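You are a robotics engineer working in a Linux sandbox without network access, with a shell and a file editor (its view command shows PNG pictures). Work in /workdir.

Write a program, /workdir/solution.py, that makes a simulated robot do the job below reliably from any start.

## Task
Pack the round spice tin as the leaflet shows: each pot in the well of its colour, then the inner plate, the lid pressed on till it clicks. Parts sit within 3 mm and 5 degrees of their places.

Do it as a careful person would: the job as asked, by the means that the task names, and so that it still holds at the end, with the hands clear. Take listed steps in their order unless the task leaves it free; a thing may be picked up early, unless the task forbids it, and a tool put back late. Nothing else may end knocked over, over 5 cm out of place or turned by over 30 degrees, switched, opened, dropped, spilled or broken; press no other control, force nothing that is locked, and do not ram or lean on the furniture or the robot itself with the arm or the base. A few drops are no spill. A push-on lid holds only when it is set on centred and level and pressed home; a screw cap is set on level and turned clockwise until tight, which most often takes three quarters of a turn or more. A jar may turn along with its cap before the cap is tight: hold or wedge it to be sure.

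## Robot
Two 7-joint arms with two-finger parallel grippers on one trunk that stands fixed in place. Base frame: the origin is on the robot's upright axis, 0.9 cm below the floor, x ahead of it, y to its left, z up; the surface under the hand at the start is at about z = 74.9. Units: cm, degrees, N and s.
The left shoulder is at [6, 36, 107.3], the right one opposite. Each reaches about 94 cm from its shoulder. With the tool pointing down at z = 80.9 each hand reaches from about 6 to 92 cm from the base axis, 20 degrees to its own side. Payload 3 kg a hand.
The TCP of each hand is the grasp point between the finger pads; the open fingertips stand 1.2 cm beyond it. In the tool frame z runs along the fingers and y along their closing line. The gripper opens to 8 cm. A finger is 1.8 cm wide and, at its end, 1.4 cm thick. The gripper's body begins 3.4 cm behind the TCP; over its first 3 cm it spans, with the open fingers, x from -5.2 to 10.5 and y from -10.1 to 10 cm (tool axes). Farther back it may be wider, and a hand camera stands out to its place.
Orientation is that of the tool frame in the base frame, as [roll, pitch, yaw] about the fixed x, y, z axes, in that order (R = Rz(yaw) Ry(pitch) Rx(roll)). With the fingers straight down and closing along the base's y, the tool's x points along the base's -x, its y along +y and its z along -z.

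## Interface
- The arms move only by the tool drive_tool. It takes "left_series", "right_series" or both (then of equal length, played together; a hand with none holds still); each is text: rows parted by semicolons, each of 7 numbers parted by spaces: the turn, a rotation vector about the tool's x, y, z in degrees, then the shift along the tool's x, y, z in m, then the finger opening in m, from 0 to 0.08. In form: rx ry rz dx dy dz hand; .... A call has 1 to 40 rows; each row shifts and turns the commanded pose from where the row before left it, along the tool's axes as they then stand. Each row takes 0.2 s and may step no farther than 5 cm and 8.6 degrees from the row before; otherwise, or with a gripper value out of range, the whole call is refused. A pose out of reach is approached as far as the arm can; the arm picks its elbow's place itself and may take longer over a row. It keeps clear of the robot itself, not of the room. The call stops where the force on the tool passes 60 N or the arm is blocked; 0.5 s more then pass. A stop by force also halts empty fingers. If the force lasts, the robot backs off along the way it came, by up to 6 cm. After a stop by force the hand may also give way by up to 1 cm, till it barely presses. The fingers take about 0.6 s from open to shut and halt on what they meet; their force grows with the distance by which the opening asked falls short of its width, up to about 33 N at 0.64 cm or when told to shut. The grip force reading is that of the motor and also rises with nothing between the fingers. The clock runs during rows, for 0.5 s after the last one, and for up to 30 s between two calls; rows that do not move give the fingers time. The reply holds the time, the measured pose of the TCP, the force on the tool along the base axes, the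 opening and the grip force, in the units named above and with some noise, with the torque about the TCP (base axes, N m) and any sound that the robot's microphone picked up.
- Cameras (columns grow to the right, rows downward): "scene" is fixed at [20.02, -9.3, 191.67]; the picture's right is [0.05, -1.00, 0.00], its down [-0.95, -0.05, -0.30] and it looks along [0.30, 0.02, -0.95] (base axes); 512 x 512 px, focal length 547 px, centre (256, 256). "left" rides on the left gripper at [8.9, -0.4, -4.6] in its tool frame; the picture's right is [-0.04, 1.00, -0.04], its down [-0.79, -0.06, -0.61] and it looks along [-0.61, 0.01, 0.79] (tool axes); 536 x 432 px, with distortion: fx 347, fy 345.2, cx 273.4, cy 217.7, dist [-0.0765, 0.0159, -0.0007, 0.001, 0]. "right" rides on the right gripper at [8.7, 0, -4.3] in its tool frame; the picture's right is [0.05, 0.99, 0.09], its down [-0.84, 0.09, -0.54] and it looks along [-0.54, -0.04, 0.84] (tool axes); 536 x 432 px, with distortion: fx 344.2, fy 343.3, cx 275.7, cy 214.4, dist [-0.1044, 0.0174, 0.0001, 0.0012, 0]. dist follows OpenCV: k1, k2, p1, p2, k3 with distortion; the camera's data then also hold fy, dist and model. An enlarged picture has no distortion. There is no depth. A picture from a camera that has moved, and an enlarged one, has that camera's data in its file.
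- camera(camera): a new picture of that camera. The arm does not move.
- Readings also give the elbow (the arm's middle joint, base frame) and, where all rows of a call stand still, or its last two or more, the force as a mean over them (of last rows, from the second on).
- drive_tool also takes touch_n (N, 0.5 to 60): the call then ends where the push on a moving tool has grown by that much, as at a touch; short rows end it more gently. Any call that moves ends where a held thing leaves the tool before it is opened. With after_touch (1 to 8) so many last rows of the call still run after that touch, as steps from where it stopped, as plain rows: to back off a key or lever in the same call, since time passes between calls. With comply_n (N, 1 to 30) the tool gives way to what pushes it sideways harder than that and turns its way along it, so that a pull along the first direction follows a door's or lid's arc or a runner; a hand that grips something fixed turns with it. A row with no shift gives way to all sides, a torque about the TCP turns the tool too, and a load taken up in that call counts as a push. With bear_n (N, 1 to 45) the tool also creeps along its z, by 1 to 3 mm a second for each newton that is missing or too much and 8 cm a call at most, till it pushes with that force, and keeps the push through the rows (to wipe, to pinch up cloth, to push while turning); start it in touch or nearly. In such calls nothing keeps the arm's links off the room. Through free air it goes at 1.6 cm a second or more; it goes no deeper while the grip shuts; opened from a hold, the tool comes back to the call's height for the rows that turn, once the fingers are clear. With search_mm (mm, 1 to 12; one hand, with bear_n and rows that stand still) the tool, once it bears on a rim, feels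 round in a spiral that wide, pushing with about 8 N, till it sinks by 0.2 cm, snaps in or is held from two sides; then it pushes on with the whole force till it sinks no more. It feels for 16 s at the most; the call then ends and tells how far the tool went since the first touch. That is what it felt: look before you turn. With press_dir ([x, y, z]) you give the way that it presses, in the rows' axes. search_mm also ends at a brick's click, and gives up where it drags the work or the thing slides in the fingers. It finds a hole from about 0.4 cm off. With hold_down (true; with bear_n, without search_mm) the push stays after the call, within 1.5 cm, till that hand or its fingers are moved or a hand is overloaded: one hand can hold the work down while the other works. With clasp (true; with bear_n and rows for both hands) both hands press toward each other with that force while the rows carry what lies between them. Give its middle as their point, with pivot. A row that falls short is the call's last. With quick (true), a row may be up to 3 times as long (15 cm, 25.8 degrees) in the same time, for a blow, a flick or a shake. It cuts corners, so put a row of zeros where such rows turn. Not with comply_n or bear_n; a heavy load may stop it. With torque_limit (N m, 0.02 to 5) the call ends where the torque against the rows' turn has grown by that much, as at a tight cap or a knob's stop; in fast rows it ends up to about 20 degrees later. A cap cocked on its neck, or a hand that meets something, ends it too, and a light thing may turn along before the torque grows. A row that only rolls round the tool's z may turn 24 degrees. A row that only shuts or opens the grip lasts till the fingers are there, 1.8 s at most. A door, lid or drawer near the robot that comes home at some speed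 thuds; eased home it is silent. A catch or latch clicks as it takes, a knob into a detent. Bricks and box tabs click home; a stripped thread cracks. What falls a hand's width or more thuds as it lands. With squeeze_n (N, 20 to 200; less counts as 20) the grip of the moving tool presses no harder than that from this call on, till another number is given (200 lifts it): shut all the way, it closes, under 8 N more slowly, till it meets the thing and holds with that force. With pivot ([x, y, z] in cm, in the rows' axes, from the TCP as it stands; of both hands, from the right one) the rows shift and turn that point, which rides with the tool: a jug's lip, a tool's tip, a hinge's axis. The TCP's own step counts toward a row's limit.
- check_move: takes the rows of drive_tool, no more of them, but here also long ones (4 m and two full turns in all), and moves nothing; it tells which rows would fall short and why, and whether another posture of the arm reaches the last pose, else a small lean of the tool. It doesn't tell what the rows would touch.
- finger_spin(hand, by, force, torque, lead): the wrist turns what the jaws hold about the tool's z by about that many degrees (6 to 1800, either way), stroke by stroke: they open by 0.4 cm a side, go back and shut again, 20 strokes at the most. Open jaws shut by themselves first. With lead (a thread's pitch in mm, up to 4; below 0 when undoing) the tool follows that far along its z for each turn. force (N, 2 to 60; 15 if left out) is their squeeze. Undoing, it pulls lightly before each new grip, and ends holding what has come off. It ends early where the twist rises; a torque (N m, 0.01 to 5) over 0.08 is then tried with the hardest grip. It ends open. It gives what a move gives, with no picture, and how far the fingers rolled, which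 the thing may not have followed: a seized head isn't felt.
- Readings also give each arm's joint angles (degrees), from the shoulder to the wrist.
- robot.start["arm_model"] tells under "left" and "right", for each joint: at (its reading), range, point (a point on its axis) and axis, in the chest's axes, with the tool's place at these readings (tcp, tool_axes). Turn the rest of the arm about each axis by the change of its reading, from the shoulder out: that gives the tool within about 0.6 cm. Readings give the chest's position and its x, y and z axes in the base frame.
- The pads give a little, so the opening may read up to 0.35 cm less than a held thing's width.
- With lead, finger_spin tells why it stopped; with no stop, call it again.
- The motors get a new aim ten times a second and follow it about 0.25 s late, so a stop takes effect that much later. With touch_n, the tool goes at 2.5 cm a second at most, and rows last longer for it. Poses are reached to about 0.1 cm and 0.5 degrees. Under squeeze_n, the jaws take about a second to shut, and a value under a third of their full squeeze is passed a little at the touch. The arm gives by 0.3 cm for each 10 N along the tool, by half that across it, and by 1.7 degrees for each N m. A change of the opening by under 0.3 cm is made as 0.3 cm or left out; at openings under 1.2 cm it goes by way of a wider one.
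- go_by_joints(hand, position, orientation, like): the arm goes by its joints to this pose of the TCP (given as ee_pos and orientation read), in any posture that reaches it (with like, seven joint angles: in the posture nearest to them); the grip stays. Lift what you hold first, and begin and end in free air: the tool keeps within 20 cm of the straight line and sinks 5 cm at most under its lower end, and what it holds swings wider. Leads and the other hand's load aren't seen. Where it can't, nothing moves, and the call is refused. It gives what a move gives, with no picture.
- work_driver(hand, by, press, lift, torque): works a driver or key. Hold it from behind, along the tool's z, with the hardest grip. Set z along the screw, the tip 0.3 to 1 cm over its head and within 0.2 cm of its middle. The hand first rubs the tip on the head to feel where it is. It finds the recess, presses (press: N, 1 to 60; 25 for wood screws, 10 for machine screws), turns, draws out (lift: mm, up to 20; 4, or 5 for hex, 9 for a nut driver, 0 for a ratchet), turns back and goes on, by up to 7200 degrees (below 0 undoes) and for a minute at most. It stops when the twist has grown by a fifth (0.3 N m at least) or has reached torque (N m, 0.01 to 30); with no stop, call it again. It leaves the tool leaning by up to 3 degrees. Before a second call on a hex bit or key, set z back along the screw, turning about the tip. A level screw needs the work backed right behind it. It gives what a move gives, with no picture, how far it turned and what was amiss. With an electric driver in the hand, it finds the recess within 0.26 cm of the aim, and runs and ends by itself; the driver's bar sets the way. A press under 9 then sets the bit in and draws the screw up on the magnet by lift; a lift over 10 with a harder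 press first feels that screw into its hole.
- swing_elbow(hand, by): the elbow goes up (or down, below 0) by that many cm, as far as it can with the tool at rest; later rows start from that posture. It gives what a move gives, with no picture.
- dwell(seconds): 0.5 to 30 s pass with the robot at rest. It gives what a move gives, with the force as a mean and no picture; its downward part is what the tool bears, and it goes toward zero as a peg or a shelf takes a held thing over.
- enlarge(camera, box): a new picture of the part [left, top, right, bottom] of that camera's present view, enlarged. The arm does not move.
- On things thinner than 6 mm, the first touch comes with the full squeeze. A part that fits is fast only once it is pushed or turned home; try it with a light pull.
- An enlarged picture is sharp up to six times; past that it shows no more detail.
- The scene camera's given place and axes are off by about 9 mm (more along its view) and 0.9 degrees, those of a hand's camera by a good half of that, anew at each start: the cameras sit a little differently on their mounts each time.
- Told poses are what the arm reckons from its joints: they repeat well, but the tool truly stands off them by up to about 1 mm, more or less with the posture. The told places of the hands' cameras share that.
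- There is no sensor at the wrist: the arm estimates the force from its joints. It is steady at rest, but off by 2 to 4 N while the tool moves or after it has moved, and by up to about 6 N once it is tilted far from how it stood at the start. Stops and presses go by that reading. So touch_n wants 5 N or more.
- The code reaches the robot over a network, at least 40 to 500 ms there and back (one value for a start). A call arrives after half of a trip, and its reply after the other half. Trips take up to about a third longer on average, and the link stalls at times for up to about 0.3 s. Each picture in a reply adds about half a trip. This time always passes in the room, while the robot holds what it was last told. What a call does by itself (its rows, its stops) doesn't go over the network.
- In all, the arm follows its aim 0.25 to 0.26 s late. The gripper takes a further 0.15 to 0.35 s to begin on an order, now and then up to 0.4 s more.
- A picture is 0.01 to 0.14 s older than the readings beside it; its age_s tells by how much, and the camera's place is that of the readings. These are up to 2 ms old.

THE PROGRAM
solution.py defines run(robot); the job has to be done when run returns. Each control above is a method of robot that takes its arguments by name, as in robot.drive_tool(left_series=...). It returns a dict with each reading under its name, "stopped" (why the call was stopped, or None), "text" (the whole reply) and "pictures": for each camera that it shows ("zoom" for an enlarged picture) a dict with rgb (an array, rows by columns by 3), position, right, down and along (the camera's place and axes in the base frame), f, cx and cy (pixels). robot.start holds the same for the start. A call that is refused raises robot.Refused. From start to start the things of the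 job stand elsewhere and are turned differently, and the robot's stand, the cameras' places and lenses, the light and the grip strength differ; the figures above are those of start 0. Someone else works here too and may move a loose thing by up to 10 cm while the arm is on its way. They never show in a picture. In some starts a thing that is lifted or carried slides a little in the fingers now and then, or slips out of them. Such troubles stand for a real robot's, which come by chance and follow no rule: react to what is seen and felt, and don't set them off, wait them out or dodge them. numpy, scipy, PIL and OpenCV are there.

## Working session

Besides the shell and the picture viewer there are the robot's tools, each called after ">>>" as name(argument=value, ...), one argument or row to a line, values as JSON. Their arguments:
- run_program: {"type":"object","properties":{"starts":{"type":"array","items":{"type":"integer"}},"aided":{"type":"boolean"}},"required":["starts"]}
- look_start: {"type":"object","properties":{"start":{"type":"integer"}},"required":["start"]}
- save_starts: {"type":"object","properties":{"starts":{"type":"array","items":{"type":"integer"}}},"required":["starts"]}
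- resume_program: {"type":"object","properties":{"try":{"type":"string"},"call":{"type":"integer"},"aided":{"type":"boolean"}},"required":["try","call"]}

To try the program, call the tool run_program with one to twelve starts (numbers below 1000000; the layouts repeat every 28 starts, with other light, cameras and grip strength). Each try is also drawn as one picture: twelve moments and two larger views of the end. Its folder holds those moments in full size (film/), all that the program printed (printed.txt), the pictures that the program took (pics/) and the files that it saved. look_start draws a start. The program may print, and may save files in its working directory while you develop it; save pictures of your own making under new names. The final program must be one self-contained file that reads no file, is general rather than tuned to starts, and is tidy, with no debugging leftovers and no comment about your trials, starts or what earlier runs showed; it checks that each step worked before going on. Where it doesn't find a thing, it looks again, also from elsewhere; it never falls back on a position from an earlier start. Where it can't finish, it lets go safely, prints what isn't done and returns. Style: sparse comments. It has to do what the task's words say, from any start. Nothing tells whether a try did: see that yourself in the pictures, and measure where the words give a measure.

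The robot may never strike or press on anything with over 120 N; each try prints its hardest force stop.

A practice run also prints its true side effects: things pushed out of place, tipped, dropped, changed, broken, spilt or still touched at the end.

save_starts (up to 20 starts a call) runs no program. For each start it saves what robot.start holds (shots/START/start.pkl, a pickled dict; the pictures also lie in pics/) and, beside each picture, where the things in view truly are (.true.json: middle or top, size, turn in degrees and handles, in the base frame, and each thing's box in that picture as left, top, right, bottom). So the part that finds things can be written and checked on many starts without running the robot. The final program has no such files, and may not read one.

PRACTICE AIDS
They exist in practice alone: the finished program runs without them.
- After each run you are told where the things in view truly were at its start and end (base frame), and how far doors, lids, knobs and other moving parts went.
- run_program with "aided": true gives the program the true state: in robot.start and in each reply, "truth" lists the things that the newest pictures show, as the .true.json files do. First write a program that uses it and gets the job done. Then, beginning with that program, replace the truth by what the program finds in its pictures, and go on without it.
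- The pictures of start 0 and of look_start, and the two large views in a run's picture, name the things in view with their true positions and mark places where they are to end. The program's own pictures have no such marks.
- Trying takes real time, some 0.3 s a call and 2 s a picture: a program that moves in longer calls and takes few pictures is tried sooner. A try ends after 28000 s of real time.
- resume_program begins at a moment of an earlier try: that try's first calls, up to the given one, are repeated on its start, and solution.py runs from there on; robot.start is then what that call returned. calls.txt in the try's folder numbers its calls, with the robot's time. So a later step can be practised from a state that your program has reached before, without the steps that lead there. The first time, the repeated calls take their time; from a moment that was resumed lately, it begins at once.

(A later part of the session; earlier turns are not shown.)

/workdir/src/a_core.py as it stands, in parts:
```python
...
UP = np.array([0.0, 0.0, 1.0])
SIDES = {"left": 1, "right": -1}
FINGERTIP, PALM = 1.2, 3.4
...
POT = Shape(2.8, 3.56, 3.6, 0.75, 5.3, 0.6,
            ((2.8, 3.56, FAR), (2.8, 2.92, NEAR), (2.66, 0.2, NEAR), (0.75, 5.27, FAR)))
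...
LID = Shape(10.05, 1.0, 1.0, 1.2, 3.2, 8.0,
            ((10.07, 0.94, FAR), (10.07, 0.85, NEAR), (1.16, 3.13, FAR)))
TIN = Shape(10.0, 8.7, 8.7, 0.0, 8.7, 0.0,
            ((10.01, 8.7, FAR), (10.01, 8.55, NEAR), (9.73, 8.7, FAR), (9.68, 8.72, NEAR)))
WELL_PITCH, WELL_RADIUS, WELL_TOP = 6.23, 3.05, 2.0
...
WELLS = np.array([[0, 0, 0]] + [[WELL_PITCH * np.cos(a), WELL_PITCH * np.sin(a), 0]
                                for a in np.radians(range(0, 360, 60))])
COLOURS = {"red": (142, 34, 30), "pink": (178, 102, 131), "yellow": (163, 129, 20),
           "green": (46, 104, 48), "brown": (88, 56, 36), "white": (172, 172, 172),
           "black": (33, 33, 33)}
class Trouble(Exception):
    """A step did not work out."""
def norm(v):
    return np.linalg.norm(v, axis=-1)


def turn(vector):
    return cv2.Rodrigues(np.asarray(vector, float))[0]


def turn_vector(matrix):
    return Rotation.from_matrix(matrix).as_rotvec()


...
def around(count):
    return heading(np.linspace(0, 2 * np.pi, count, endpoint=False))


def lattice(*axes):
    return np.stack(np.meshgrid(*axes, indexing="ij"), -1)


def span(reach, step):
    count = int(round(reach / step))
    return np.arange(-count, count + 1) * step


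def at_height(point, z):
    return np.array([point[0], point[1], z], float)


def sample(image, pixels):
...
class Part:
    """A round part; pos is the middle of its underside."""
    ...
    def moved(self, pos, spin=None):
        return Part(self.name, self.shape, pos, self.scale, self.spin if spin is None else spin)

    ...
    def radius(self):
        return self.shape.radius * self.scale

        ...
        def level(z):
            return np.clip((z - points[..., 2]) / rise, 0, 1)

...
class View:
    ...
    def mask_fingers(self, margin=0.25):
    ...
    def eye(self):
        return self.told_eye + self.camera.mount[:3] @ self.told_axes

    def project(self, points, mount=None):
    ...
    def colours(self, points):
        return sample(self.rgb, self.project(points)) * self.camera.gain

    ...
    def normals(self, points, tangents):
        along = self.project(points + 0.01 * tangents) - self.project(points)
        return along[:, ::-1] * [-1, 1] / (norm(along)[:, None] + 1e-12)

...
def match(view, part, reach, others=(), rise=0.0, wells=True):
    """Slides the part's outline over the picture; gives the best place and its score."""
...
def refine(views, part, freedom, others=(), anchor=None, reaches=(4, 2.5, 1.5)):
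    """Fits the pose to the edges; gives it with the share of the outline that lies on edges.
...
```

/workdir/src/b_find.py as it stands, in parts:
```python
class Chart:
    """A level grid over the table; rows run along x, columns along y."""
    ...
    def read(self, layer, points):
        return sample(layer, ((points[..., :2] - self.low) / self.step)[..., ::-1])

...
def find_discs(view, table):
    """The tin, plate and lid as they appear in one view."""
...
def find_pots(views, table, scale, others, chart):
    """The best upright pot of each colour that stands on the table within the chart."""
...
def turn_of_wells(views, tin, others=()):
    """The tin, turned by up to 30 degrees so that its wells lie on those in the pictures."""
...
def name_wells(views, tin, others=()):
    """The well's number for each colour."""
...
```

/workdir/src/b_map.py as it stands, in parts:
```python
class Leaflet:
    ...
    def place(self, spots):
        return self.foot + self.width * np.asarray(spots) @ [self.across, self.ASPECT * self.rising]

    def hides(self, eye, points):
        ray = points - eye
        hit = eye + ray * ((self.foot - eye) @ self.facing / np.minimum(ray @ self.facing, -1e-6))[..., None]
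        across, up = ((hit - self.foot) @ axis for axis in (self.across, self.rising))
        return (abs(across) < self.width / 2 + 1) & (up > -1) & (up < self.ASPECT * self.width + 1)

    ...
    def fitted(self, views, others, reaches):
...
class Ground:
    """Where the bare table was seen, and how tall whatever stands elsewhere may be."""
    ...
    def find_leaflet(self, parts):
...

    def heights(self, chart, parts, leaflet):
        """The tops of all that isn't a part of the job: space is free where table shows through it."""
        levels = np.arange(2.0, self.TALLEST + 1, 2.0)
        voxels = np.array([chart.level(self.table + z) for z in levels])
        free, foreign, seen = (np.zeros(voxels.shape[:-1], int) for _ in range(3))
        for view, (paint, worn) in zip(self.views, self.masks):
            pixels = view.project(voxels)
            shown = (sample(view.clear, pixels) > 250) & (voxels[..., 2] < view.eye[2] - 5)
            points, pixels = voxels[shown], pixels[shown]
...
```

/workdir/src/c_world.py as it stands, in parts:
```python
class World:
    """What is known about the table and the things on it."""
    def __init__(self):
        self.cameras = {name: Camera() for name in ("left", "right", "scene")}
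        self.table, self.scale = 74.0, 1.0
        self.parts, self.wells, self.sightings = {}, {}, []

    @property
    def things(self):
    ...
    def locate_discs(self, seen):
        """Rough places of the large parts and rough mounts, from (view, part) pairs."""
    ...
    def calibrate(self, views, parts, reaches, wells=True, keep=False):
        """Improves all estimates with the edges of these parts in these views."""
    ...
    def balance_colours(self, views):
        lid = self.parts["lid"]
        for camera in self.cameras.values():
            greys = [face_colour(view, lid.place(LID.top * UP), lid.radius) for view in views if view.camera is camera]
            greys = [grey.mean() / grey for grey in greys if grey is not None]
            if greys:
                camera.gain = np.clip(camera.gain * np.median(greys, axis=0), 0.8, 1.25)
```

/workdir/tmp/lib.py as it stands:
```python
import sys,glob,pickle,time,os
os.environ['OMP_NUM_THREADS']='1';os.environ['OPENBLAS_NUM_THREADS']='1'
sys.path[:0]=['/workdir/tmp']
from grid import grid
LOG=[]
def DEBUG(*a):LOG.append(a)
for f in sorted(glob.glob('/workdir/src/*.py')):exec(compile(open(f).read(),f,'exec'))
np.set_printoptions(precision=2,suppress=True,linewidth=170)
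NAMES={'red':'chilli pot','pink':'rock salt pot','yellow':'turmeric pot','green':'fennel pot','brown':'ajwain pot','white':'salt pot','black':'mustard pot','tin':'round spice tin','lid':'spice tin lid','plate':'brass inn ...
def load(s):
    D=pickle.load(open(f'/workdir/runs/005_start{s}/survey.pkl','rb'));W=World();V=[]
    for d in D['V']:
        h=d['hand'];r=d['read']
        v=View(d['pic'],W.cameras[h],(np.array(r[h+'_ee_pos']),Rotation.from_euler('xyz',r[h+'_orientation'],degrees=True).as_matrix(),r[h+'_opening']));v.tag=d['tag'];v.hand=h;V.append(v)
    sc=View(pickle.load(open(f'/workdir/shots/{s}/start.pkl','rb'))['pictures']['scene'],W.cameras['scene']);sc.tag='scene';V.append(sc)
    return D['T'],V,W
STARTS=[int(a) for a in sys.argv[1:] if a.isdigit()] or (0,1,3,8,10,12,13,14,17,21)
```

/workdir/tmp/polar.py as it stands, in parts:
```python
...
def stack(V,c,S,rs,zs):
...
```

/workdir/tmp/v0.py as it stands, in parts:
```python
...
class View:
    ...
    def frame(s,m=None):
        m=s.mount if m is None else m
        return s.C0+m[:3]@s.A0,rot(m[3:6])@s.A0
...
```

View /workdir/tmp/g.png

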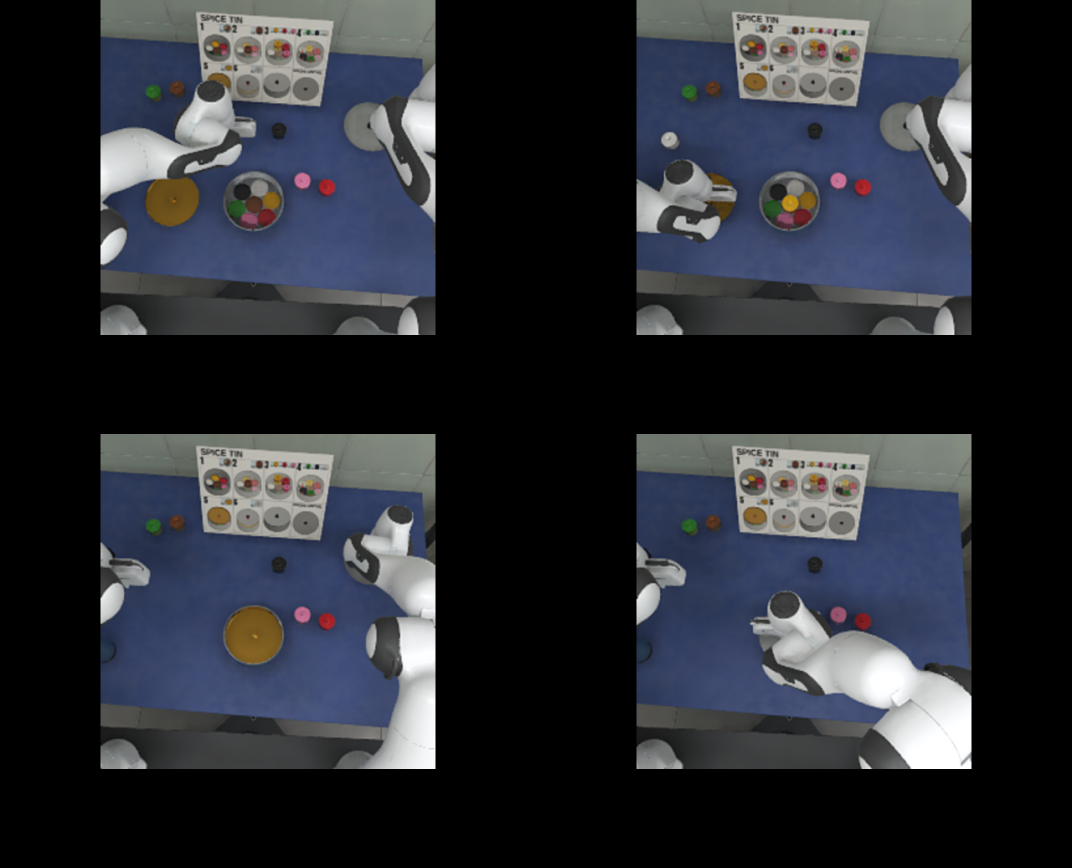

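```bash
cd /workdir && python3 - <<'E'
p='src/b_map.py';s=open(p).read()
i=s.index("    def heights(self, chart, parts, leaflet):")
s=s[:i]+'''    def votes(self, voxels, known):
        """For each voxel: views that show table through it, views of it, and rays that end on something foreign."""
        free, seen = np.zeros((2,) + voxels.shape[:-1], int)
        foreign = np.zeros(voxels.shape[:-1] + (4,))
        for view, (paint, worn) in zip(self.views, self.masks):
            pixels = view.project(voxels)
            shown = (sample(view.clear, pixels) > 250) & (voxels[..., 2] < view.eye[2] - 5)
            points, pixels = voxels[shown], pixels[shown]
            ray = unit(points - view.eye)
            behind = view.eye + ray * ((self.table - view.eye[2]) / ray[:, 2:])
            on_worn, on_top = (self.chart.read(layer.astype(np.uint8), behind) > 0 for layer in (self.worn, self.top))
            inner = sample(cv2.erode(paint | worn, np.ones((3, 3))), pixels) > 250
            table = inner & ((sample(paint, pixels) > 250) | on_worn)
            expected = np.any([thing.hides(view.eye, behind) for thing in known], axis=0)
            odd = ~table & ((view.colours(points).max(-1) < 60) | (on_top & ~expected))
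            free[shown] += table
            seen[shown] += 1
            foreign[shown] += odd[:, None] * np.c_[ray, np.ones(len(ray))]
        return free, seen, foreign

    def heights(self, chart, parts, leaflet):
        """The tops of all that isn't a part of the job."""
        levels = np.arange(2.0, self.TALLEST + 1, 2.0)
        solids = [Part(p.name, p.shape._replace(rings=()), p.pos, p.scale) for p in parts]
        free, seen, foreign = self.votes(np.array([chart.level(self.table + z) for z in levels]), solids + [leaflet])
        count = foreign[..., 3]
        # Steel mirrors the table, so a thing may show only higher up, where rays from several sides cross.
        solid = (count >= 3) & (count >= 0.75 * seen) & (norm(foreign[..., :3]) < 0.97 * count)
        cells = chart.level(self.table)
        below = self.chart.read((~self.bare).astype(np.uint8), cells) > 0
        for k in range(len(levels)):
            below = solid[k] = (solid[k] | below) & (free[k] == 0)
        tops = (solid * (levels[:, None, None] + 1)).max(0)
        for part in parts:
            tops[norm((cells - part.pos)[..., :2]) < part.radius + 1.5] = 0
        in_front = np.cumsum(self.chart.read(self.top.astype(np.uint8), cells), axis=0) < 4
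        tops[in_front & (cells[..., 0] < 35)] = 0
        across, back = ((cells - leaflet.foot) @ axis for axis in (leaflet.across, leaflet.back))
        tops[(abs(across) < leaflet.width / 2 + 2) & (back > -2) & (back < leaflet.DEPTH * leaflet.width)] = 0
        return np.maximum(ndimage.grey_opening(tops * (tops > 4), (2, 2)), leaflet.heights(cells))


class Room:
    """Distances to the things that are not to be touched."""

    def __init__(self, ground, parts, leaflet):
        self.chart, self.table = Chart(1.0), ground.table
        self.tops = ground.heights(self.chart, parts, leaflet)
        self.gaps = ndimage.distance_transform_edt(self.tops[..., None] <= np.arange(45))
        cells = self.chart.level(self.table)
        on_table = ground.chart.read(ground.top.astype(np.uint8), cells) > 0
        self.space = ndimage.distance_transform_edt(on_table & (self.tops == 0))

    def gap(self, points):
        cells = points - at_height(self.chart.low, self.table)
        return ndimage.map_coordinates(self.gaps, np.moveaxis(cells, -1, 0), order=1, mode="nearest")
'''
open(p,'w').write(s)
p='src/a_core.py';s=open(p).read()
s=s.replace('''def turn(vector):''','''def unit(v):
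    return v / (norm(v)[..., None] + 1e-12)


def wrap(angle):
    return (angle + np.pi) % (2 * np.pi) - np.pi


def bearing(v):
    return np.arctan2(v[..., 1], v[..., 0])


def turn(vector):''')
s=s.replace('''        return along[:, ::-1] * [-1, 1] / (norm(along)[:, None] + 1e-12)''','''        return unit(along[:, ::-1] * [-1, 1])''')
s=s.replace('''    def hides(self, eye, points):
        """Which''','''    def gap(self, points):
        local = self.local(points)
        beside = norm(local[..., :2]) - self.shape.radius
        beyond = abs(local[..., 2] - self.shape.height / 2) - self.shape.height / 2
        return self.scale * np.hypot(np.maximum(beside, 0), np.maximum(beyond, 0))

    def hides(self, eye, points):
        """Which''')
open(p,'w').write(s)
E
cat > src/d_motion.py <<'E'


class Pose(namedtuple("Pose", "pos axes")):
    """The TCP's place and the tool's axes, as columns."""

    def shifted(self, by):
        return Pose(self.pos + by, self.axes)

    def carry(self, part):
        """From the tool's frame to the base frame."""
        return part.moved(self.pos + self.axes @ part.pos, turn_vector(self.axes @ turn(part.spin)))

    def inverse(self):
        return Pose(-self.pos @ self.axes, self.axes.T)


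def pointing(yaw, lean=0.0):
    """Fingers down, the camera looking toward yaw; a positive lean lowers its gaze."""
    return turn(yaw * UP) @ np.diag([-1.0, 1.0, -1.0]) @ turn([0, lean, 0])


def line(start, end, step, swing=0.0):
    """Poses from start to end; swing is the part of the turn that goes about the vertical."""
    rest = turn_vector(turn(-swing * UP) @ end.axes @ start.axes.T)
    count = int(max(norm(end.pos - start.pos) / step, (abs(swing) + norm(rest)) / np.radians(8))) + 1
    return [Pose(start.pos + t * (end.pos - start.pos), turn(t * swing * UP) @ turn(t * rest) @ start.axes)
            for t in np.arange(1, count + 1) / count]


class Chain:
    """An arm's kinematics, for many postures at once."""

    # Balls round the hand: x, y, z in the tool's frame, and radius.
    HAND = np.array([[0, y, -6.6, 3.3] for y in (-7, -3.5, 0, 3.5, 7)] + [[0, y, -13, 3.5] for y in (-6, 6)]
                    + [[8.5, y, -6.2, 2.8] for y in (-2, 2)] + [[0, y, -0.6, 1.8] for y in (-2, 2)]
                    + [[-3, 0, -5.6, 2.2], [0, 0, -12, 5], [0, 0, -21, 5.5]])
    LEAST_BEND = np.radians(42)

    def __init__(self, start, name):
        model, chest, axes = start["arm_model"][name], start["chest position"], np.array(start["chest axes"])
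        self.side, self.zero = SIDES[name], np.radians(model["at"])
        self.low, self.high = np.radians(np.array(model["range"]) + [5, -5]).T
        self.points, self.hinges = chest + model["point"] @ axes, unit(model["axis"] @ axes)
        self.tool = Pose(chest + model["tcp"] @ axes, (model["tool_axes"] @ axes).T)
        self.shoulder = self.points[0]
        wrist = (self.points[5] - self.tool.pos) @ self.tool.axes
        self.wrist_back, self.wrist_aside = -wrist[2], norm(wrist[:2])
        bent = np.where(np.arange(7) == 3, self.LEAST_BEND, self.zero)
        self.length = norm(self.frames(bent[None])[1][0, 5] - self.shoulder)
        self.mid_roll = np.sign(self.hinges[6, 2]) * (self.low[6] + self.high[6]) / 2

    def frames(self, joints):
        axes, shift = np.tile(np.eye(3), (len(joints), 1, 1)), 0
        points, hinges = [], []
        for angle, point, hinge in zip((joints - self.zero).T, self.points, self.hinges):
            points.append(axes @ point + shift)
            hinges.append(axes @ hinge)
            axes = axes @ Rotation.from_rotvec(angle[:, None] * hinge).as_matrix()
            shift = points[-1] - axes @ point
        return Pose(axes @ self.tool.pos + shift, axes @ self.tool.axes), np.stack(points, 1), np.stack(hinges, 1)

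    def excess(self, pose):
        """By how much the pose lies beyond the arm's reach."""
        inward = (self.shoulder - pose.pos) @ pose.axes + [0, 0, self.wrist_back]
        return np.hypot(norm(inward[:2]) - self.wrist_aside, inward[2]) - self.length

    def drawn_in(self, pose):
        return pose.shifted(1.1 * max(self.excess(pose), 0) * unit(at_height(self.shoulder - pose.pos, 0)))

    def yaw(self, pose):
        """The hand's yaw, counted so that it changes smoothly over the wrist's range."""
        middle = bearing(pose.pos - self.shoulder) + self.mid_roll
        return middle + wrap(bearing(pose.axes[:, 1]) - np.pi / 2 - middle)

    def follow(self, joints, paths):
        """The joints along each path, and which paths the arm can keep to."""
        joints, trail, kept = np.tile(joints, (len(paths), 1)), [], True
        for k in range(max(map(len, paths))):
            pos, axes = map(np.array, zip(*(path[min(k, len(path) - 1)] for path in paths)))
            for _ in range(3):
                tool, points, hinges = self.frames(joints)
                twist = Rotation.from_matrix(axes @ tool.axes.transpose(0, 2, 1)).as_rotvec()
                error = np.hstack([pos - tool.pos, 30 * twist])
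                rates = np.dstack([np.cross(hinges, tool.pos[:, None] - points), 30 * hinges])
                change = rates @ np.linalg.solve(rates.transpose(0, 2, 1) @ rates + np.eye(6), error[..., None])
                joints = np.clip(joints + change[..., 0], self.low, self.high)
            kept &= norm(error) < 0.5
            trail.append(joints)
        return [trail[:len(path)] for trail, path in zip(np.stack(trail, 1), paths)], kept

    def balls(self, joints, load=None):
        """Middles and radii of balls round the forearm, the hand and its load."""
        tool, points, hinges = self.frames(joints)
        held = self.HAND
        if load is not None:
            size = max(load.shape.top / 2, 0.6)
            ring = load.place((load.shape.radius - 0.6 * size) * around(16) + size * UP)
            held = np.vstack([held, np.c_[ring, np.full(16, size * load.scale)]])
        wrist, elbow = points[:, 5], points[:, 3]
        back = hinges[:, 4] * np.sign(((elbow - wrist) * hinges[:, 4]).sum(1))[:, None]
        forearm = ((0, 0, 5.5), (0, 7, 5), (9, 6, 4.5), (18, 3, 5), (26, 0, 6), (35, 0, 6))
        links = np.stack([wrist + far * back - self.side * aside * hinges[:, 5] for far, aside, _ in forearm], 1)
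        middles = tool.pos[:, None] + held[:, :3] @ tool.axes.transpose(0, 2, 1)
        return np.hstack([middles, links]), np.r_[held[:, 3], [ball[2] for ball in forearm]]


class Arm:
    """One arm's readings and moves. load is the held part, in the tool's frame."""

    def __init__(self, robot, name, readings, camera):
        self.robot, self.name, self.readings, self.camera = robot, name, readings, camera
        self.chain, self.side = Chain(robot.start, name), SIDES[name]
        self.jaws, self.load = 8.0, None
        view, tool = self.look(), self.pose
        self.eye, self.gaze = (view.eye - tool.pos) @ tool.axes, view.told_axes[2] @ tool.axes

    def reading(self, what):
        return np.array(self.readings[f"{self.name}_{what}"], float)

    @property
    def pose(self):
        return Pose(self.reading("ee_pos"), Rotation.from_euler("xyz", self.reading("orientation"), True).as_matrix())

    @property
    def joints(self):
        return np.radians(self.reading("joint angles"))

    @property
    def held(self):
        return self.pose.carry(self.load)

    def look(self):
        self.readings.update(self.robot.camera(camera=self.name))
        return View(self.readings["pictures"][self.name], self.camera, (*self.pose, self.reading("opening")))

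    def viewpoint(self, point, distance, axes):
        return Pose(point - axes @ (self.eye + distance * self.gaze), axes)

    def drive(self, path, **options):
        """Goes through these poses, a row each; gives the reason if it was stopped."""
        rows = [" ".join(f"{value:.6f}" for value in (*np.degrees(turn_vector(last.axes.T @ pose.axes)),
                                                      *(pose.pos - last.pos) @ last.axes / 100, self.jaws / 100))
                for last, pose in zip([self.pose] + path, path)]
        for k in range(0, len(rows), 40):
            options[f"{self.name}_series"] = "; ".join(rows[k:k + 40])
            reply = self.robot.drive_tool(**options)
            self.readings.update(reply)
            DEBUG("  drive", self.name, len(rows), self.pose.pos, self.pose.pos - path[-1].pos, self.reading("force"), self.reading("opening"), reply["stopped"], HEARD(reply))
            if reply["stopped"]:
                return reply["stopped"]
        return None

    def go(self, pose, step=3.0, **options):
        return self.drive(line(self.pose, pose, step), **options)

    def set_jaws(self, opening):
        self.jaws = opening
        self.drive([self.pose] * 3)


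class Planner:
    """Picks poses and ways that keep the arms in reach and off the things on the table."""

    def __init__(self, world, arms):
        self.world, self.arms = world, arms

    def other(self, arm):
        return next(other for other in self.arms if other is not arm)

    def crowding(self, arm, joints, spare=(), alone=False):
        """For each posture, how far it cuts into the margins round things; spare names those it may near."""
        middles, radii = arm.chain.balls(joints, arm.load)
        world = self.world
        spare = [*spare, arm.load.name] if arm.load else spare
        cuts = [1.2 - part.gap(middles) for part in world.things if part.name not in spare]
        cuts.append(4 - (world.room.gap(middles) if world.room else middles[..., 2] - world.table - Ground.TALLEST))
        if not alone:
            other = self.other(arm)
            others, sizes = other.chain.balls(other.joints[None], other.load)
            cuts.append(5 - (norm(middles[:, :, None] - others) - sizes).min(-1))
        return (np.maximum(np.max(cuts, axis=0) + radii, 0) ** 2).sum(-1)

    def rate(self, arm, poses, spare=(), alone=True):
        """A cost for each pose; infinite where the arm can't get there."""
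        chain, start, costs = arm.chain, arm.pose, np.full(len(poses), np.inf)
        near = [k for k, pose in enumerate(poses) if chain.excess(pose) <= 0]
        if near:
            swings = np.array([chain.yaw(poses[k]) - chain.yaw(start) for k in near])
            trails, kept = chain.follow(arm.joints, [line(start, poses[k], 5, s) for k, s in zip(near, swings)])
            ends = np.array([trail[-1] for trail in trails])
            slack = np.minimum(ends - chain.low, chain.high - ends).min(1)
            costs[near] = np.where(kept, self.crowding(arm, ends, spare, alone) + 0.2 * abs(swings)
                                   + 10 * np.maximum(0.25 - slack, 0), np.inf)
        return costs

    def best(self, arm, poses, bias=0.0, **options):
        costs = self.rate(arm, poses, **options) + bias
        return costs.min(), poses[costs.argmin()]

    def route(self, arm, goal):
        """Up, across and down, as low as is clear; gives the cost and the path."""
        chain, start = arm.chain, arm.pose
        lowest, paths = max(start.pos[2], goal.pos[2]), []
        rises = np.arange(0, max(self.world.table + 46 - lowest, 1), 3)
        for rise in rises:
            first, second = (Pose(at_height(pose.pos, lowest + rise), pose.axes) for pose in (start, goal))
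            path = (line(start, first, 3) + line(first, second, 4, chain.yaw(goal) - chain.yaw(start))
                    + [second] + line(second, goal, 3))
            paths.append([chain.drawn_in(pose) for pose in path])
        trails, kept = chain.follow(arm.joints, paths)
        crowding = [self.crowding(arm, trail) for trail in trails]
        costs = np.where(kept, [np.maximum(c - max(c[0], c[-1]), 0).sum() + 0.1 * c.sum() for c in crowding], np.inf)
        best = np.argmin(costs + 0.02 * rises)
        DEBUG(" route", arm.name, rises[best], costs[best], crowding[best].max())
        return costs[best], paths[best]

    def travel(self, arm, goal):
        cost, path = self.route(arm, goal)
        if cost == np.inf:
            raise Trouble(f"the {arm.name} arm has no way to its goal")
        stop = arm.drive(path)
        if stop or norm(arm.pose.pos - path[-1].pos) > 1.5:
            raise Trouble(f"the {arm.name} arm stopped short: {stop}")

    def park(self, arm):
        rest = Pose(np.array([38, 36 * arm.side, self.world.table + 46]), pointing(0.0))
        if norm(arm.pose.pos - rest.pos) > 3:
            self.travel(arm, rest)

    def send(self, arm, goal):
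        self.park(self.other(arm))
        self.travel(arm, goal)
E
cat > src/e_job.py <<'E'


class Scout:
    """Finds things by moving the hands' cameras about."""

    # x, y (to the hand's own side), height, yaw (outward) and lean of the hand.
    ROUND = ((40, 32, 52, 0, 12), (45, 32, 54, 35, 22), (64, 32, 50, 20, 18),
             (62, 22, 50, -30, 15), (58, 5, 48, 10, 20), (42, 6, 52, -30, 30))

    def __init__(self, world, planner):
        self.world, self.planner, self.arms = world, planner, planner.arms

    def look_round(self, twist=0):
        views = []
        for arm, (x, y, height, yaw, lean) in itertools.product(self.arms, self.ROUND):
            pos = np.array([x, y * arm.side, self.world.table + height])
            self.planner.send(arm, Pose(pos, pointing(*np.radians([yaw * arm.side + twist, lean]))))
            views.append(arm.look())
        return views

    def look_at(self, point, distance, yaw=0.0, lean=0.3, arms=None):
        """A picture of the point from about this direction, as a list that is empty if none can be had."""
        turns, leans = lattice(span(0.8, 0.2), span(0.4, 0.2)).reshape(-1, 2).T
        options = []
        for arm in arms or self.arms:
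            poses = [arm.viewpoint(point, distance, pointing(yaw + a, lean + b)) for a, b in zip(turns, leans)]
            bias = 3 * abs(turns) + 6 * abs(leans) + 0.02 * norm(point - arm.pose.pos)
            options.append((*self.planner.best(arm, poses, bias), arm))
        cost, pose, arm = min(options, key=lambda option: option[0])
        if cost > 10:
            return []
        self.planner.send(arm, pose)
        return [arm.look()]

    def survey(self):
        """Finds the parts and the leaflet, and maps the rest; gives the pots' order."""
        world, views = self.world, []
        for twist in (0, 25, -25):
            views += self.look_round(twist)
            missing = world.find_parts(views)
            leaflet = Ground(views, world.table).find_leaflet(world.things)
            if leaflet and not missing:
                break
        else:
            raise Trouble(f"not found: {', '.join(missing) or 'leaflet'}")
        world.room = Room(Ground(views, world.table), world.things, leaflet)
        closer = []
        for part in world.things:
            if world.room.gap(part.pos + 12 * UP) < 15:
                for yaw in (-1.2, 1.2):
                    closer += self.look_at(part.pos, 48, yaw, 0.45)
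        if closer:
            world.room = Room(Ground(views + closer, world.table), world.things, leaflet)
        DEBUG("survey", world.table, world.scale, len(closer))
        self.study_tin()
        return self.read_leaflet(leaflet)

    def study_tin(self):
        world = self.world
        views = []
        for arm, yaw in itertools.product(self.arms, (0.9, -0.5, -1.9)):
            tin = world.parts["tin"]
            views += self.look_at(tin.place(4 * UP), 27, bearing(tin.pos - arm.chain.shoulder) + yaw * arm.side,
                                  0.15, [arm])
        world.calibrate(views, world.things, (0.4,))
        world.calibrate(views, world.things, (0, 0), keep=True)
        world.wells = name_wells(views, world.parts["tin"])
        DEBUG("tin", len(views), world.table, world.scale, world.wells, ERR(world.parts["tin"]))

    def read_leaflet(self, leaflet):
        for aside in (0, 0.5, -0.5):
            for view in self.look_at(leaflet.place([0.15, 0.6]), 48, bearing(leaflet.back) + aside, -0.2):
                order, sure = leaflet.fitted([view], self.world.things, (4, 2)).order(view, self.world.wells)
                if sure:
                    return order
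        raise Trouble("the leaflet can't be read")

    def search(self, name):
        """Looks for a part that isn't where it was: first near there, then all over the table."""
        last = at_height(self.world.parts[name].pos, self.world.table)
        views = []
        for yaw in (0.0, 1.3, -1.3):
            views += self.look_at(last, 42, yaw)
            if views and self.world.find_again(views, name):
                return
        if not self.world.find_again(views + self.look_round(), name):
            raise Trouble(f"the {title(name)} can't be found")


class Job:
    ATTEMPTS = 8
    TOUCH = 6.0

    def __init__(self, robot):
        self.robot, self.world, readings = robot, World(), dict(robot.start)
        self.arms = [Arm(robot, name, readings, self.world.cameras[name]) for name in SIDES]
        self.planner = Planner(self.world, self.arms)
        self.scout = Scout(self.world, self.planner)

    def pack(self):
        for name in self.scout.survey() + ["plate", "lid"]:
            for _ in range(self.ATTEMPTS):
                try:
                    if self.advance(name):
                        break
                except Trouble as trouble:
                    print(f"{title(name)}: {trouble}; trying again")
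                    DEBUG("TROUBLE", name, trouble)
                    self.free_hands()
                    self.scout.search(name)
            else:
                raise Trouble(f"the {title(name)} won't go in")
            self.world.packed.append(name)

    def advance(self, name):
        """Takes the part to its seat, or to where the next grip can; True once it is seated."""
        arm, direct = self.pick(name)
        if direct:
            self.insert(arm)
        else:
            self.set_down(arm)
        return direct

    @staticmethod
    def grasp(part, axes):
        """The pose that holds the knob with the fingertips just off the face and the palm above the tin's rim."""
        gap = max(0.35, (TIN.top - part.shape.seat - part.shape.face) * part.scale - FINGERTIP - PALM + 0.35)
        drop = abs(axes[2]) @ [0.9, 0, FINGERTIP]
        return Pose(part.place(part.shape.face * UP) + (gap + drop) * UP, axes)

    def seat_pose(self, arm, load):
        """The cost and the pose with which this arm would seat a part that it holds so."""
        seat, tin = self.world.seat(load.name), self.world.parts["tin"]
        yaws = bearing(seat.pos - tin.pos) + np.radians(np.arange(0, 360, 15))
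        # Beside the tin's wall the fingers have to open along it.
        across = abs(np.sin(yaws - yaws[0])) * (norm((seat.pos - tin.pos)[:2]) > 1)
        return self.planner.best(arm, [placing(load, seat.pos, yaw) for yaw in yaws],
                                 np.where(across > 0.75, 30, across), spare=["tin", load.name, *self.world.packed])

    def seat_costs(self, part):
        load = self.grasp(part, pointing(0.0)).inverse().carry(part)
        return [self.seat_pose(arm, load)[0] for arm in self.arms]

    def choose_grasp(self, part):
        """The arm, the hand's axes, and whether that grip can seat the part."""
        options, seating = [], self.seat_costs(part)
        if min(seating) == np.inf:
            raise Trouble("the tin is out of reach")
        for arm, onward in zip(self.arms, seating):
            ahead = bearing(part.pos - arm.chain.shoulder)
            for lean in (0, 15, 25, 35, 45):
                yaws = ahead + np.radians(180 + span(45 if lean else 180, 15))
                poses = [self.grasp(part, pointing(yaw, np.radians(lean))) for yaw in yaws]
                cost, pose = self.planner.best(arm, poses, spare=[part.name])
                cost += 0.01 * norm(pose.pos - arm.pose.pos) + 0.5 * max(arm.chain.excess(pose) + 2, 0)
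                options.append((cost + min(seating) + 12 + lean / 20, arm, pose.axes, False))
                if not lean:
                    options.append((cost + onward, arm, pose.axes, True))
        cost, *choice = min(options, key=lambda option: option[0])
        DEBUG("grasp", part.name, cost, choice[0].name, np.degrees(bearing(choice[1][:, 1])) - 90, np.degrees(np.arccos(-choice[1][2, 2])), choice[2])
        if cost == np.inf:
            raise Trouble("it is out of reach")
        return choice

    def pick(self, name):
        world = self.world
        for _ in range(4):
            part = world.parts[name]
            arm, axes, direct = self.choose_grasp(part)
            arm.jaws = 2 * part.shape.knob * part.scale + 2.4
            self.planner.send(arm, self.grasp(part, axes).shifted(-(5 + part.radius) * axes[:, 2]))
            if not world.still_there(arm.look(), name, 1.0):
                continue
            self.move(arm, self.grasp(world.parts[name], axes).shifted(-2.6 * axes[:, 2]), 2.0)
            if world.still_there(arm.look(), name, 0.5):
                break
            self.move(arm, arm.pose.shifted(8 * UP), 2.0)
        else:
            raise Trouble("it doesn't stay in one place")
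        part = world.parts[name]
        if arm.go(self.grasp(part, axes), 0.35, touch_n=self.TOUCH):
            raise Trouble("the fingers met something")
        arm.set_jaws(0.0)
        if not -0.5 < arm.reading("opening") - 2 * part.shape.knob * part.scale < 0.25:
            raise Trouble("the fingers missed the knob")
        arm.load = arm.pose.inverse().carry(part)
        arm.load.pos[1] = 0
        self.move(arm, arm.pose.shifted(2.5 * UP), 0.8)
        return arm, direct

    @staticmethod
    def move(arm, pose, step):
        stop = arm.go(arm.chain.drawn_in(pose) if arm.chain.excess(pose) > 0.6 else pose, step)
        if stop:
            raise Trouble(f"the {arm.name} arm stopped short: {stop}")

    def inspect_load(self, arm):
        """Measures how the part sits in the fingers; gives the picture."""
        if arm.reading("opening") < 0.6:
            raise Trouble("it slipped out of the fingers")
        view = arm.look()
        held, share = refine([view], match(view, arm.held, 0.5)[0], [0.3, 0.3, 0.15, 0.03, 0.03, 0], reaches=(6, 3, 1.5))
        DEBUG(" load", share, arm.load.pos, arm.pose.inverse().carry(held).pos, held.tilt, ERR(held))
        arm.load = arm.pose.inverse().carry(held)
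        return view

    def lower(self, arm, goal, contact):
        """Lowers the load to its goal, slowly from the height of contact on; gives the height that is left."""
        if not arm.go(goal.shifted((contact + 0.5) * UP), 0.45, touch_n=self.TOUCH):
            if norm((arm.pose.pos - goal.pos)[:2]) > 0.04:
                arm.go(goal.shifted((contact + 0.3) * UP), 0.1, touch_n=self.TOUCH)
            arm.go(goal.shifted(-0.7 * UP), 0.14, touch_n=self.TOUCH)
        return arm.pose.pos[2] - goal.pos[2]

    def release(self, arm, rise):
        part = self.world.parts[arm.load.name] = arm.held
        arm.go(arm.pose.shifted(0.1 * UP))
        arm.load = None
        arm.set_jaws(2 * part.shape.knob * part.scale + 0.9)
        self.move(arm, arm.pose.shifted(rise * UP), 1.5)

    def insert(self, arm):
        world, name, shape = self.world, arm.load.name, arm.load.shape
        hover = ((TIN.top - shape.seat) * world.scale + 2) * UP
        self.planner.travel(arm, self.seat_pose(arm, arm.load)[1].shifted(hover))
        view = self.inspect_load(arm)
        if shape == POT:
            world.track_tin(view, [arm.held])
        goal = placing(arm.load, world.seat(name).pos, arm.chain.yaw(arm.pose))
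        self.move(arm, goal.shifted(hover - UP), 0.5)
        left = self.lower(arm, goal, ((WELL_TOP if shape == POT else TIN.top) - shape.seat) * world.scale)
        DEBUG(" left", left)
        if left > 0.5:
            arm.drive([arm.pose] * 5, bear_n=8, search_mm=4)
            DEBUG(" searched", arm.pose.pos - goal.pos)
        if shape == LID:
            self.press(arm)
        self.release(arm, 10 if shape == POT else 14)
        view = arm.look()
        found, share = refine([view], world.seat(name), [0.2, 0.2, 0.3, 0.03, 0.03, 0], world.things)
        DEBUG(" placed", share, found.pos - world.seat(name).pos, found.tilt, ERR(found))
        world.parts[name] = world.seat(name)

    def press(self, arm):
        """Presses in steps until the lid clicks, and takes the load off again."""
        depth, clicked = 0.0, False
        while not clicked and depth < 2.8 and abs(arm.reading("force")[2]) < 48:
            step = 0.25 if abs(arm.reading("force")[2]) < 38 else 0.12
            arm.go(arm.pose.shifted(-step * UP), 0.1)
            depth += step
            clicked = "snap" in arm.readings["text"]
        for _ in range(4):
            push = abs(arm.reading("force")[2])
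            if push > 5:
                arm.go(arm.pose.shifted(0.03 * push * UP), 0.2)
        return clicked

    def set_down(self, arm):
        """Stands the load on a free spot, within reach of the arm that is to seat it."""
        world, part = self.world, arm.held
        finisher = self.arms[np.argmin(self.seat_costs(part))]
        spots = world.room.chart.level(world.table)[::3, ::3].reshape(-1, 3)
        space = np.min([world.room.space[::3, ::3].ravel()]
                       + [p.gap(spots + UP) for p in world.things if p.name != part.name], axis=0) - part.radius
        costs = 0.05 * (norm(spots - part.pos) + norm(spots - world.parts["tin"].pos)) + np.maximum(7 - space, 0)
        for shoulder in (arm.chain.shoulder, finisher.chain.shoulder):
            costs += np.maximum(abs(norm((spots - shoulder)[:, :2]) - 58) - 14, 0)
        costs[space < 1.5] = np.inf
        turns = span(0.6, 0.3) if arm.pose.axes[2, 2] > -0.98 else span(3, 0.5)
        yaw = arm.chain.yaw(arm.pose) - bearing(part.pos - arm.chain.shoulder)
        chosen = np.argsort(costs)[:20]
        poses = [placing(arm.load, spot, yaw + bearing(spot - arm.chain.shoulder) + a)
                 for spot in spots[chosen] for a in turns]
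        cost, goal = self.planner.best(arm, poses, np.repeat(costs[chosen], len(turns)))
        DEBUG(" relay", cost, goal.pos)
        if cost == np.inf:
            raise Trouble("there is no free spot to stand it on")
        self.planner.travel(arm, goal.shifted(2.5 * UP))
        self.lower(arm, goal, 0.3)
        self.release(arm, 7)
        part = world.parts[part.name]
        world.parts[part.name] = part.moved(at_height(part.pos, world.table), np.zeros(3))

    def free_hands(self):
        for arm in self.arms:
            if arm.load:
                self.world.parts[arm.load.name] = arm.held
                arm.load = None
            if arm.jaws == 0:
                arm.set_jaws(3.2)
            if arm.pose.pos[2] < self.world.table + 16:
                arm.go(arm.chain.drawn_in(Pose(at_height(arm.pose.pos, self.world.table + 16), arm.pose.axes)))

    def withdraw(self):
        self.free_hands()
        for arm in self.arms:
            self.planner.park(arm)


def placing(load, pos, yaw):
    """The pose, at this yaw, that stands the load upright at pos."""
    up = load.axis
    across = unit(np.array([0, 1.0, 0]) - up[1] * up)
    axes = turn(yaw * UP) @ np.array([np.cross(across, up), across, up])
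    return Pose(pos - axes @ load.pos, axes)


def title(name):
    return f"{name} pot" if name in COLOURS else name


def run(robot):
    job = Job(robot)
    for step in (job.pack, job.withdraw):
        try:
            step()
        except (Trouble, robot.Refused) as trouble:
            print(f"Stopped: {trouble}.")
    undone = [title(name) for name in (*COLOURS, "plate", "lid") if name not in job.world.packed]
    print(f"Not packed: {', '.join(undone)}." if undone else "The tin is packed and its lid has clicked.")
E
python3 - <<'E'
p='/workdir/src/c_world.py';s=open(p).read()
s=s.replace('''for name in ("left", "right", "scene")}''','''for name in SIDES}''')
s=s.replace('''        self.parts, self.wells, self.sightings = {}, {}, []
''','''        self.parts, self.wells, self.sightings = {}, {}, []
        self.room, self.packed = None, []
''')
s+='''
    def find_parts(self, views):
        """Finds all parts afresh; gives the names of those that are missing."""
        self.parts, self.sightings = {}, []
        for view in views:
            view.mask_fingers(1.0)
        seen = [(view, part) for view in views for part in find_discs(view, self.table)]
        if seen:
            self.locate_discs(seen)
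        if len(self.parts) == 3:
            for view in views:
                view.mask_fingers()
            self.calibrate(views, self.things, (1.0, 0.5), wells=False)
            self.balance_colours(views)
            self.parts["tin"] = turn_of_wells(views, self.parts["tin"])
            self.calibrate(views, self.things, (0.4,))
            self.parts.update(find_pots(views, self.table, self.scale, self.things, Chart(0.25)))
            self.calibrate(views, self.things, (0, 0), keep=True)
        return [title(name) for name in ("tin", "plate", "lid", *COLOURS) if name not in self.parts]

    def seat(self, name):
        """The part as it is to sit in the tin."""
        part = self.parts[name]
        return part.moved(self.parts["tin"].place(WELLS[self.wells.get(name, 0)] + part.shape.seat * UP), np.zeros(3))

    def find_again(self, views, name):
        others = [p for p in self.things if p.name != name and p.shape != POT]
        if name in COLOURS:
            found = find_pots(views, self.table, self.scale, others, Chart(0.25))
        else:
            found = {p.name: p for view in views for p in find_discs(view, self.table)}
        if name in found:
            self.parts[name] = self.parts[name].moved(found[name].pos, np.zeros(3))
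        DEBUG(" again", name in found, ERR(self.parts[name]))
        return name in found

    def still_there(self, view, name, slack):
        """Updates the part's place from a close view; tells whether it was about where it should be."""
        part = self.parts[name]
        guess, score = match(view, part, slack, self.things)
        found, share = refine([view], guess, [0.5, 0.5, 0, 0, 0, 0], self.things)
        DEBUG(" see", name, score, share, found.pos - part.pos, ERR(found))
        if share > 0.4:
            self.parts[name] = found
            return True
        if not self.find_again([view], name):
            raise Trouble("it isn't where it was")
        return False

    def track_tin(self, view, extra=()):
        tin = self.parts["tin"]
        others = [*extra, *(p for p in self.things if p.name not in [q.name for q in extra])]
        guess, score = match(view, tin, 0.8, others)
        found, share = refine([view], guess, [0.5, 0.5, 0.1, 0, 0, 0.03], others)
        DEBUG(" tin", score, share, found.pos - tin.pos, ERR(found))
        self.parts["tin"] = found
'''
open(p,'w').write(s)
E
cat > tmp/devtail.py <<'E'


import pickle as _pk, time as _time, traceback as _tb
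_LOG, _REC, _TRUTH = [], [], {}
_NAMES={'red':'chilli pot','pink':'rock salt pot','yellow':'turmeric pot','green':'fennel pot','brown':'ajwain pot','white':'salt pot','black':'mustard pot','tin':'round spice tin','lid':'spice tin lid','plate':'brass inner plate'}
def _fmt(a):
    if isinstance(a,(np.ndarray,np.floating,float)):
        a=np.asarray(a,float)
        return '%.2f'%a if a.ndim==0 else '['+' '.join('%.2f'%v for v in a.ravel())+']'
    return str(a)
def DEBUG(*a):
    if isinstance(a[0],str):_LOG.append('%3d '%len(_REC)+' '.join(_fmt(v) for v in a if v is not None and not (isinstance(v,(str,list)) and not v)))
def HEARD(r):
    return [l for l in r['text'].split('\n') if l and not l.startswith(('left','right','chest','time','stopped','truth'))]
def ERR(p):
    t=_TRUTH.get(_NAMES[p.name])
    if t is None:return None
    c=p.place(p.shape.height/2*UP)
    return 'err'+_fmt(c-t['centre'])+' tilt %s'%t.get('tilt')
class _Proxy:
    def __init__(s,robot):
        s._r=robot;s.start=robot.start;s.Refused=robot.Refused
    def __getattr__(s,n):
        def call(**kw):
            r=getattr(s._r,n)(**kw);_REC.append((n,kw,r))
            if n=='camera':_TRUTH.clear()
            for t in r.get('truth') or []:_TRUTH[t['name']]=t
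            return r
        return call
_run=run
def run(robot):
    t0=_time.time();c0=_time.process_time()
    try:_run(_Proxy(robot))
    except Exception:
        _LOG.append(_tb.format_exc());print(_tb.format_exc()[-600:])
    finally:
        _LOG.append('real %.0f cpu %.0f calls %d pics %d'%(_time.time()-t0,_time.process_time()-c0,len(_REC),sum(r[0]=='camera' for r in _REC)))
        open('log.txt','w').write('\n'.join(_LOG)+'\n')
        _pk.dump((robot.start,_REC),open('rec.pkl','wb'))
E
cat > build.py <<'E'
import glob,sys,re
s=''.join(open(f).read() for f in sorted(glob.glob('/workdir/src/*.py')))
if 'final' in sys.argv:
    s=''.join(l for l in s.splitlines(True) if not l.lstrip().startswith('DEBUG('))
else:
    s+=open('/workdir/tmp/devtail.py').read()
    for a in sys.argv[1:]:s+=open(a).read()
compile(s,'solution.py','exec');open('/workdir/solution.py','w').write(s);print(len(s.splitlines()),'lines')
E
python3 build.py; sed -i 's/^def DEBUG.*/def DEBUG(*a):LOG.append(a)\ndef ERR(p):return None\ndef HEARD(r):return None/' tmp/lib.py; cd tmp; python3 t3.py >/dev/null; df -h /workdir | tail -1
```

```text
1407 lines
/dev/vda        252G  2.8G   79G   4% /
```

View /workdir/tmp/g.png

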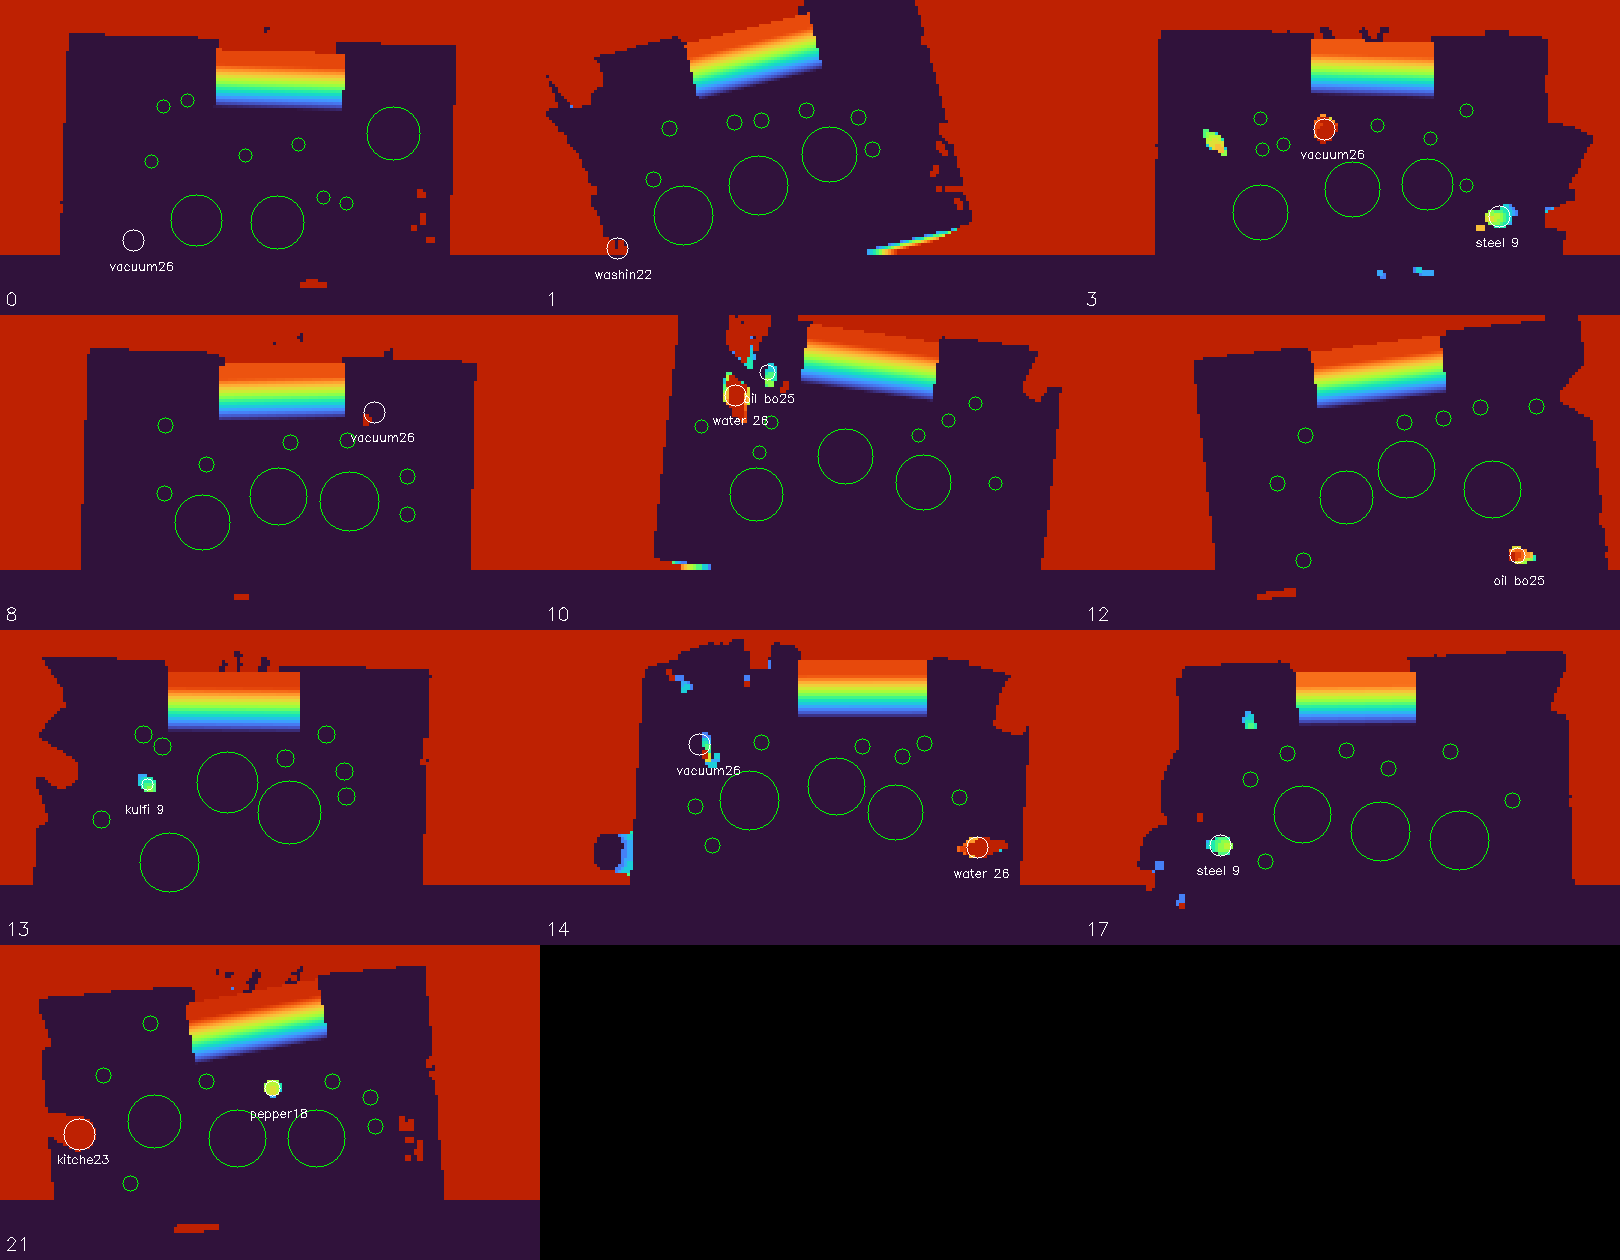

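>>> run_program(
  starts=[0],
  aided=true,
)

```text
start 0: the program ran to its end; ended at 44 s after 28 calls; force stops 0; side effects: none; picture: runs/008_start0/film.png
truly, at the start (base frame, cm): round spice tin middle [45.2, -3.0, 78.9], turned 166.0 degrees; ajwain pot middle [85.9, 26.9, 77.3], turned 169.0 degrees; rock salt pot middle [53.6, -18.2, 77.3], turned -69.0 degrees; chilli pot middle [51.8, -26.1, 77.3], turned -144.0 degrees; turmeric pot middle [67.6, 7.5, 77.3], turned -164.0 degrees; salt pot middle [65.5, 39.1, 77.3], turned 150.0 degrees; mustard pot middle [71.3, -9.9, 77.3], turned 161.0 degrees; fennel pot middle [84.0, 35.1, 77.3], turned 171.0 degrees; brass inner plate middle [46.1, 23.9, 75.8], turned 89.0 degrees; spice tin lid middle [75.1, -41.8, 76.3], turned 4.0 degrees; vacuum flask middle [39.2, 45.1, 88.1], turned 44.0 degrees; leaflet middle [92.5, -3.8, 88.1], turned -92.0 degrees
truly, at the end (base frame, cm): round spice tin middle [45.2, -3.0, 78.9], turned 166.0 degrees; ajwain pot middle [85.9, 26.9, 77.3], turned 169.0 degrees; rock salt pot middle [53.6, -18.2, 77.3], turned -69.0 degrees; chilli pot middle [51.8, -26.1, 77.3], turned -144.0 degrees; turmeric pot middle [67.6, 7.5, 77.3], turned -164.0 degrees; salt pot middle [65.5, 39.1, 77.3], turned 150.0 degrees; mustard pot middle [71.3, -9.9, 77.3], turned 161.0 degrees; fennel pot middle [84.0, 35.1, 77.3], turned 171.0 degrees; brass inner plate middle [46.1, 23.9, 75.8], turned 89.0 degrees; spice tin lid middle [75.1, -41.8, 76.3], turned 4.0 degrees; vacuum flask middle [39.2, 45.1, 88.1], turned 44.0 degrees

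    if world.room.gap(part.pos + 12 * UP) < 15:
       ~~~~~~~~~~~~~~^^^^^^^^^^^^^^^^^^^^
  File "solution.py", line 703, in gap
    return ndimage.map_coordinates(self.gaps, np.moveaxis(cells, -1, 0), order=1, mode="nearest")
           ~~~~~~~~~~~~~~~~~~~~~~~^^^^^^^^^^^^^^^^^^^^^^^^^^^^^^^^^^^^^^^^^^^^^^^^^^^^^^^^^^^^^^^
    raise RuntimeError('input and output rank must be > 0')
RuntimeError: input and output rank must be > 0
```

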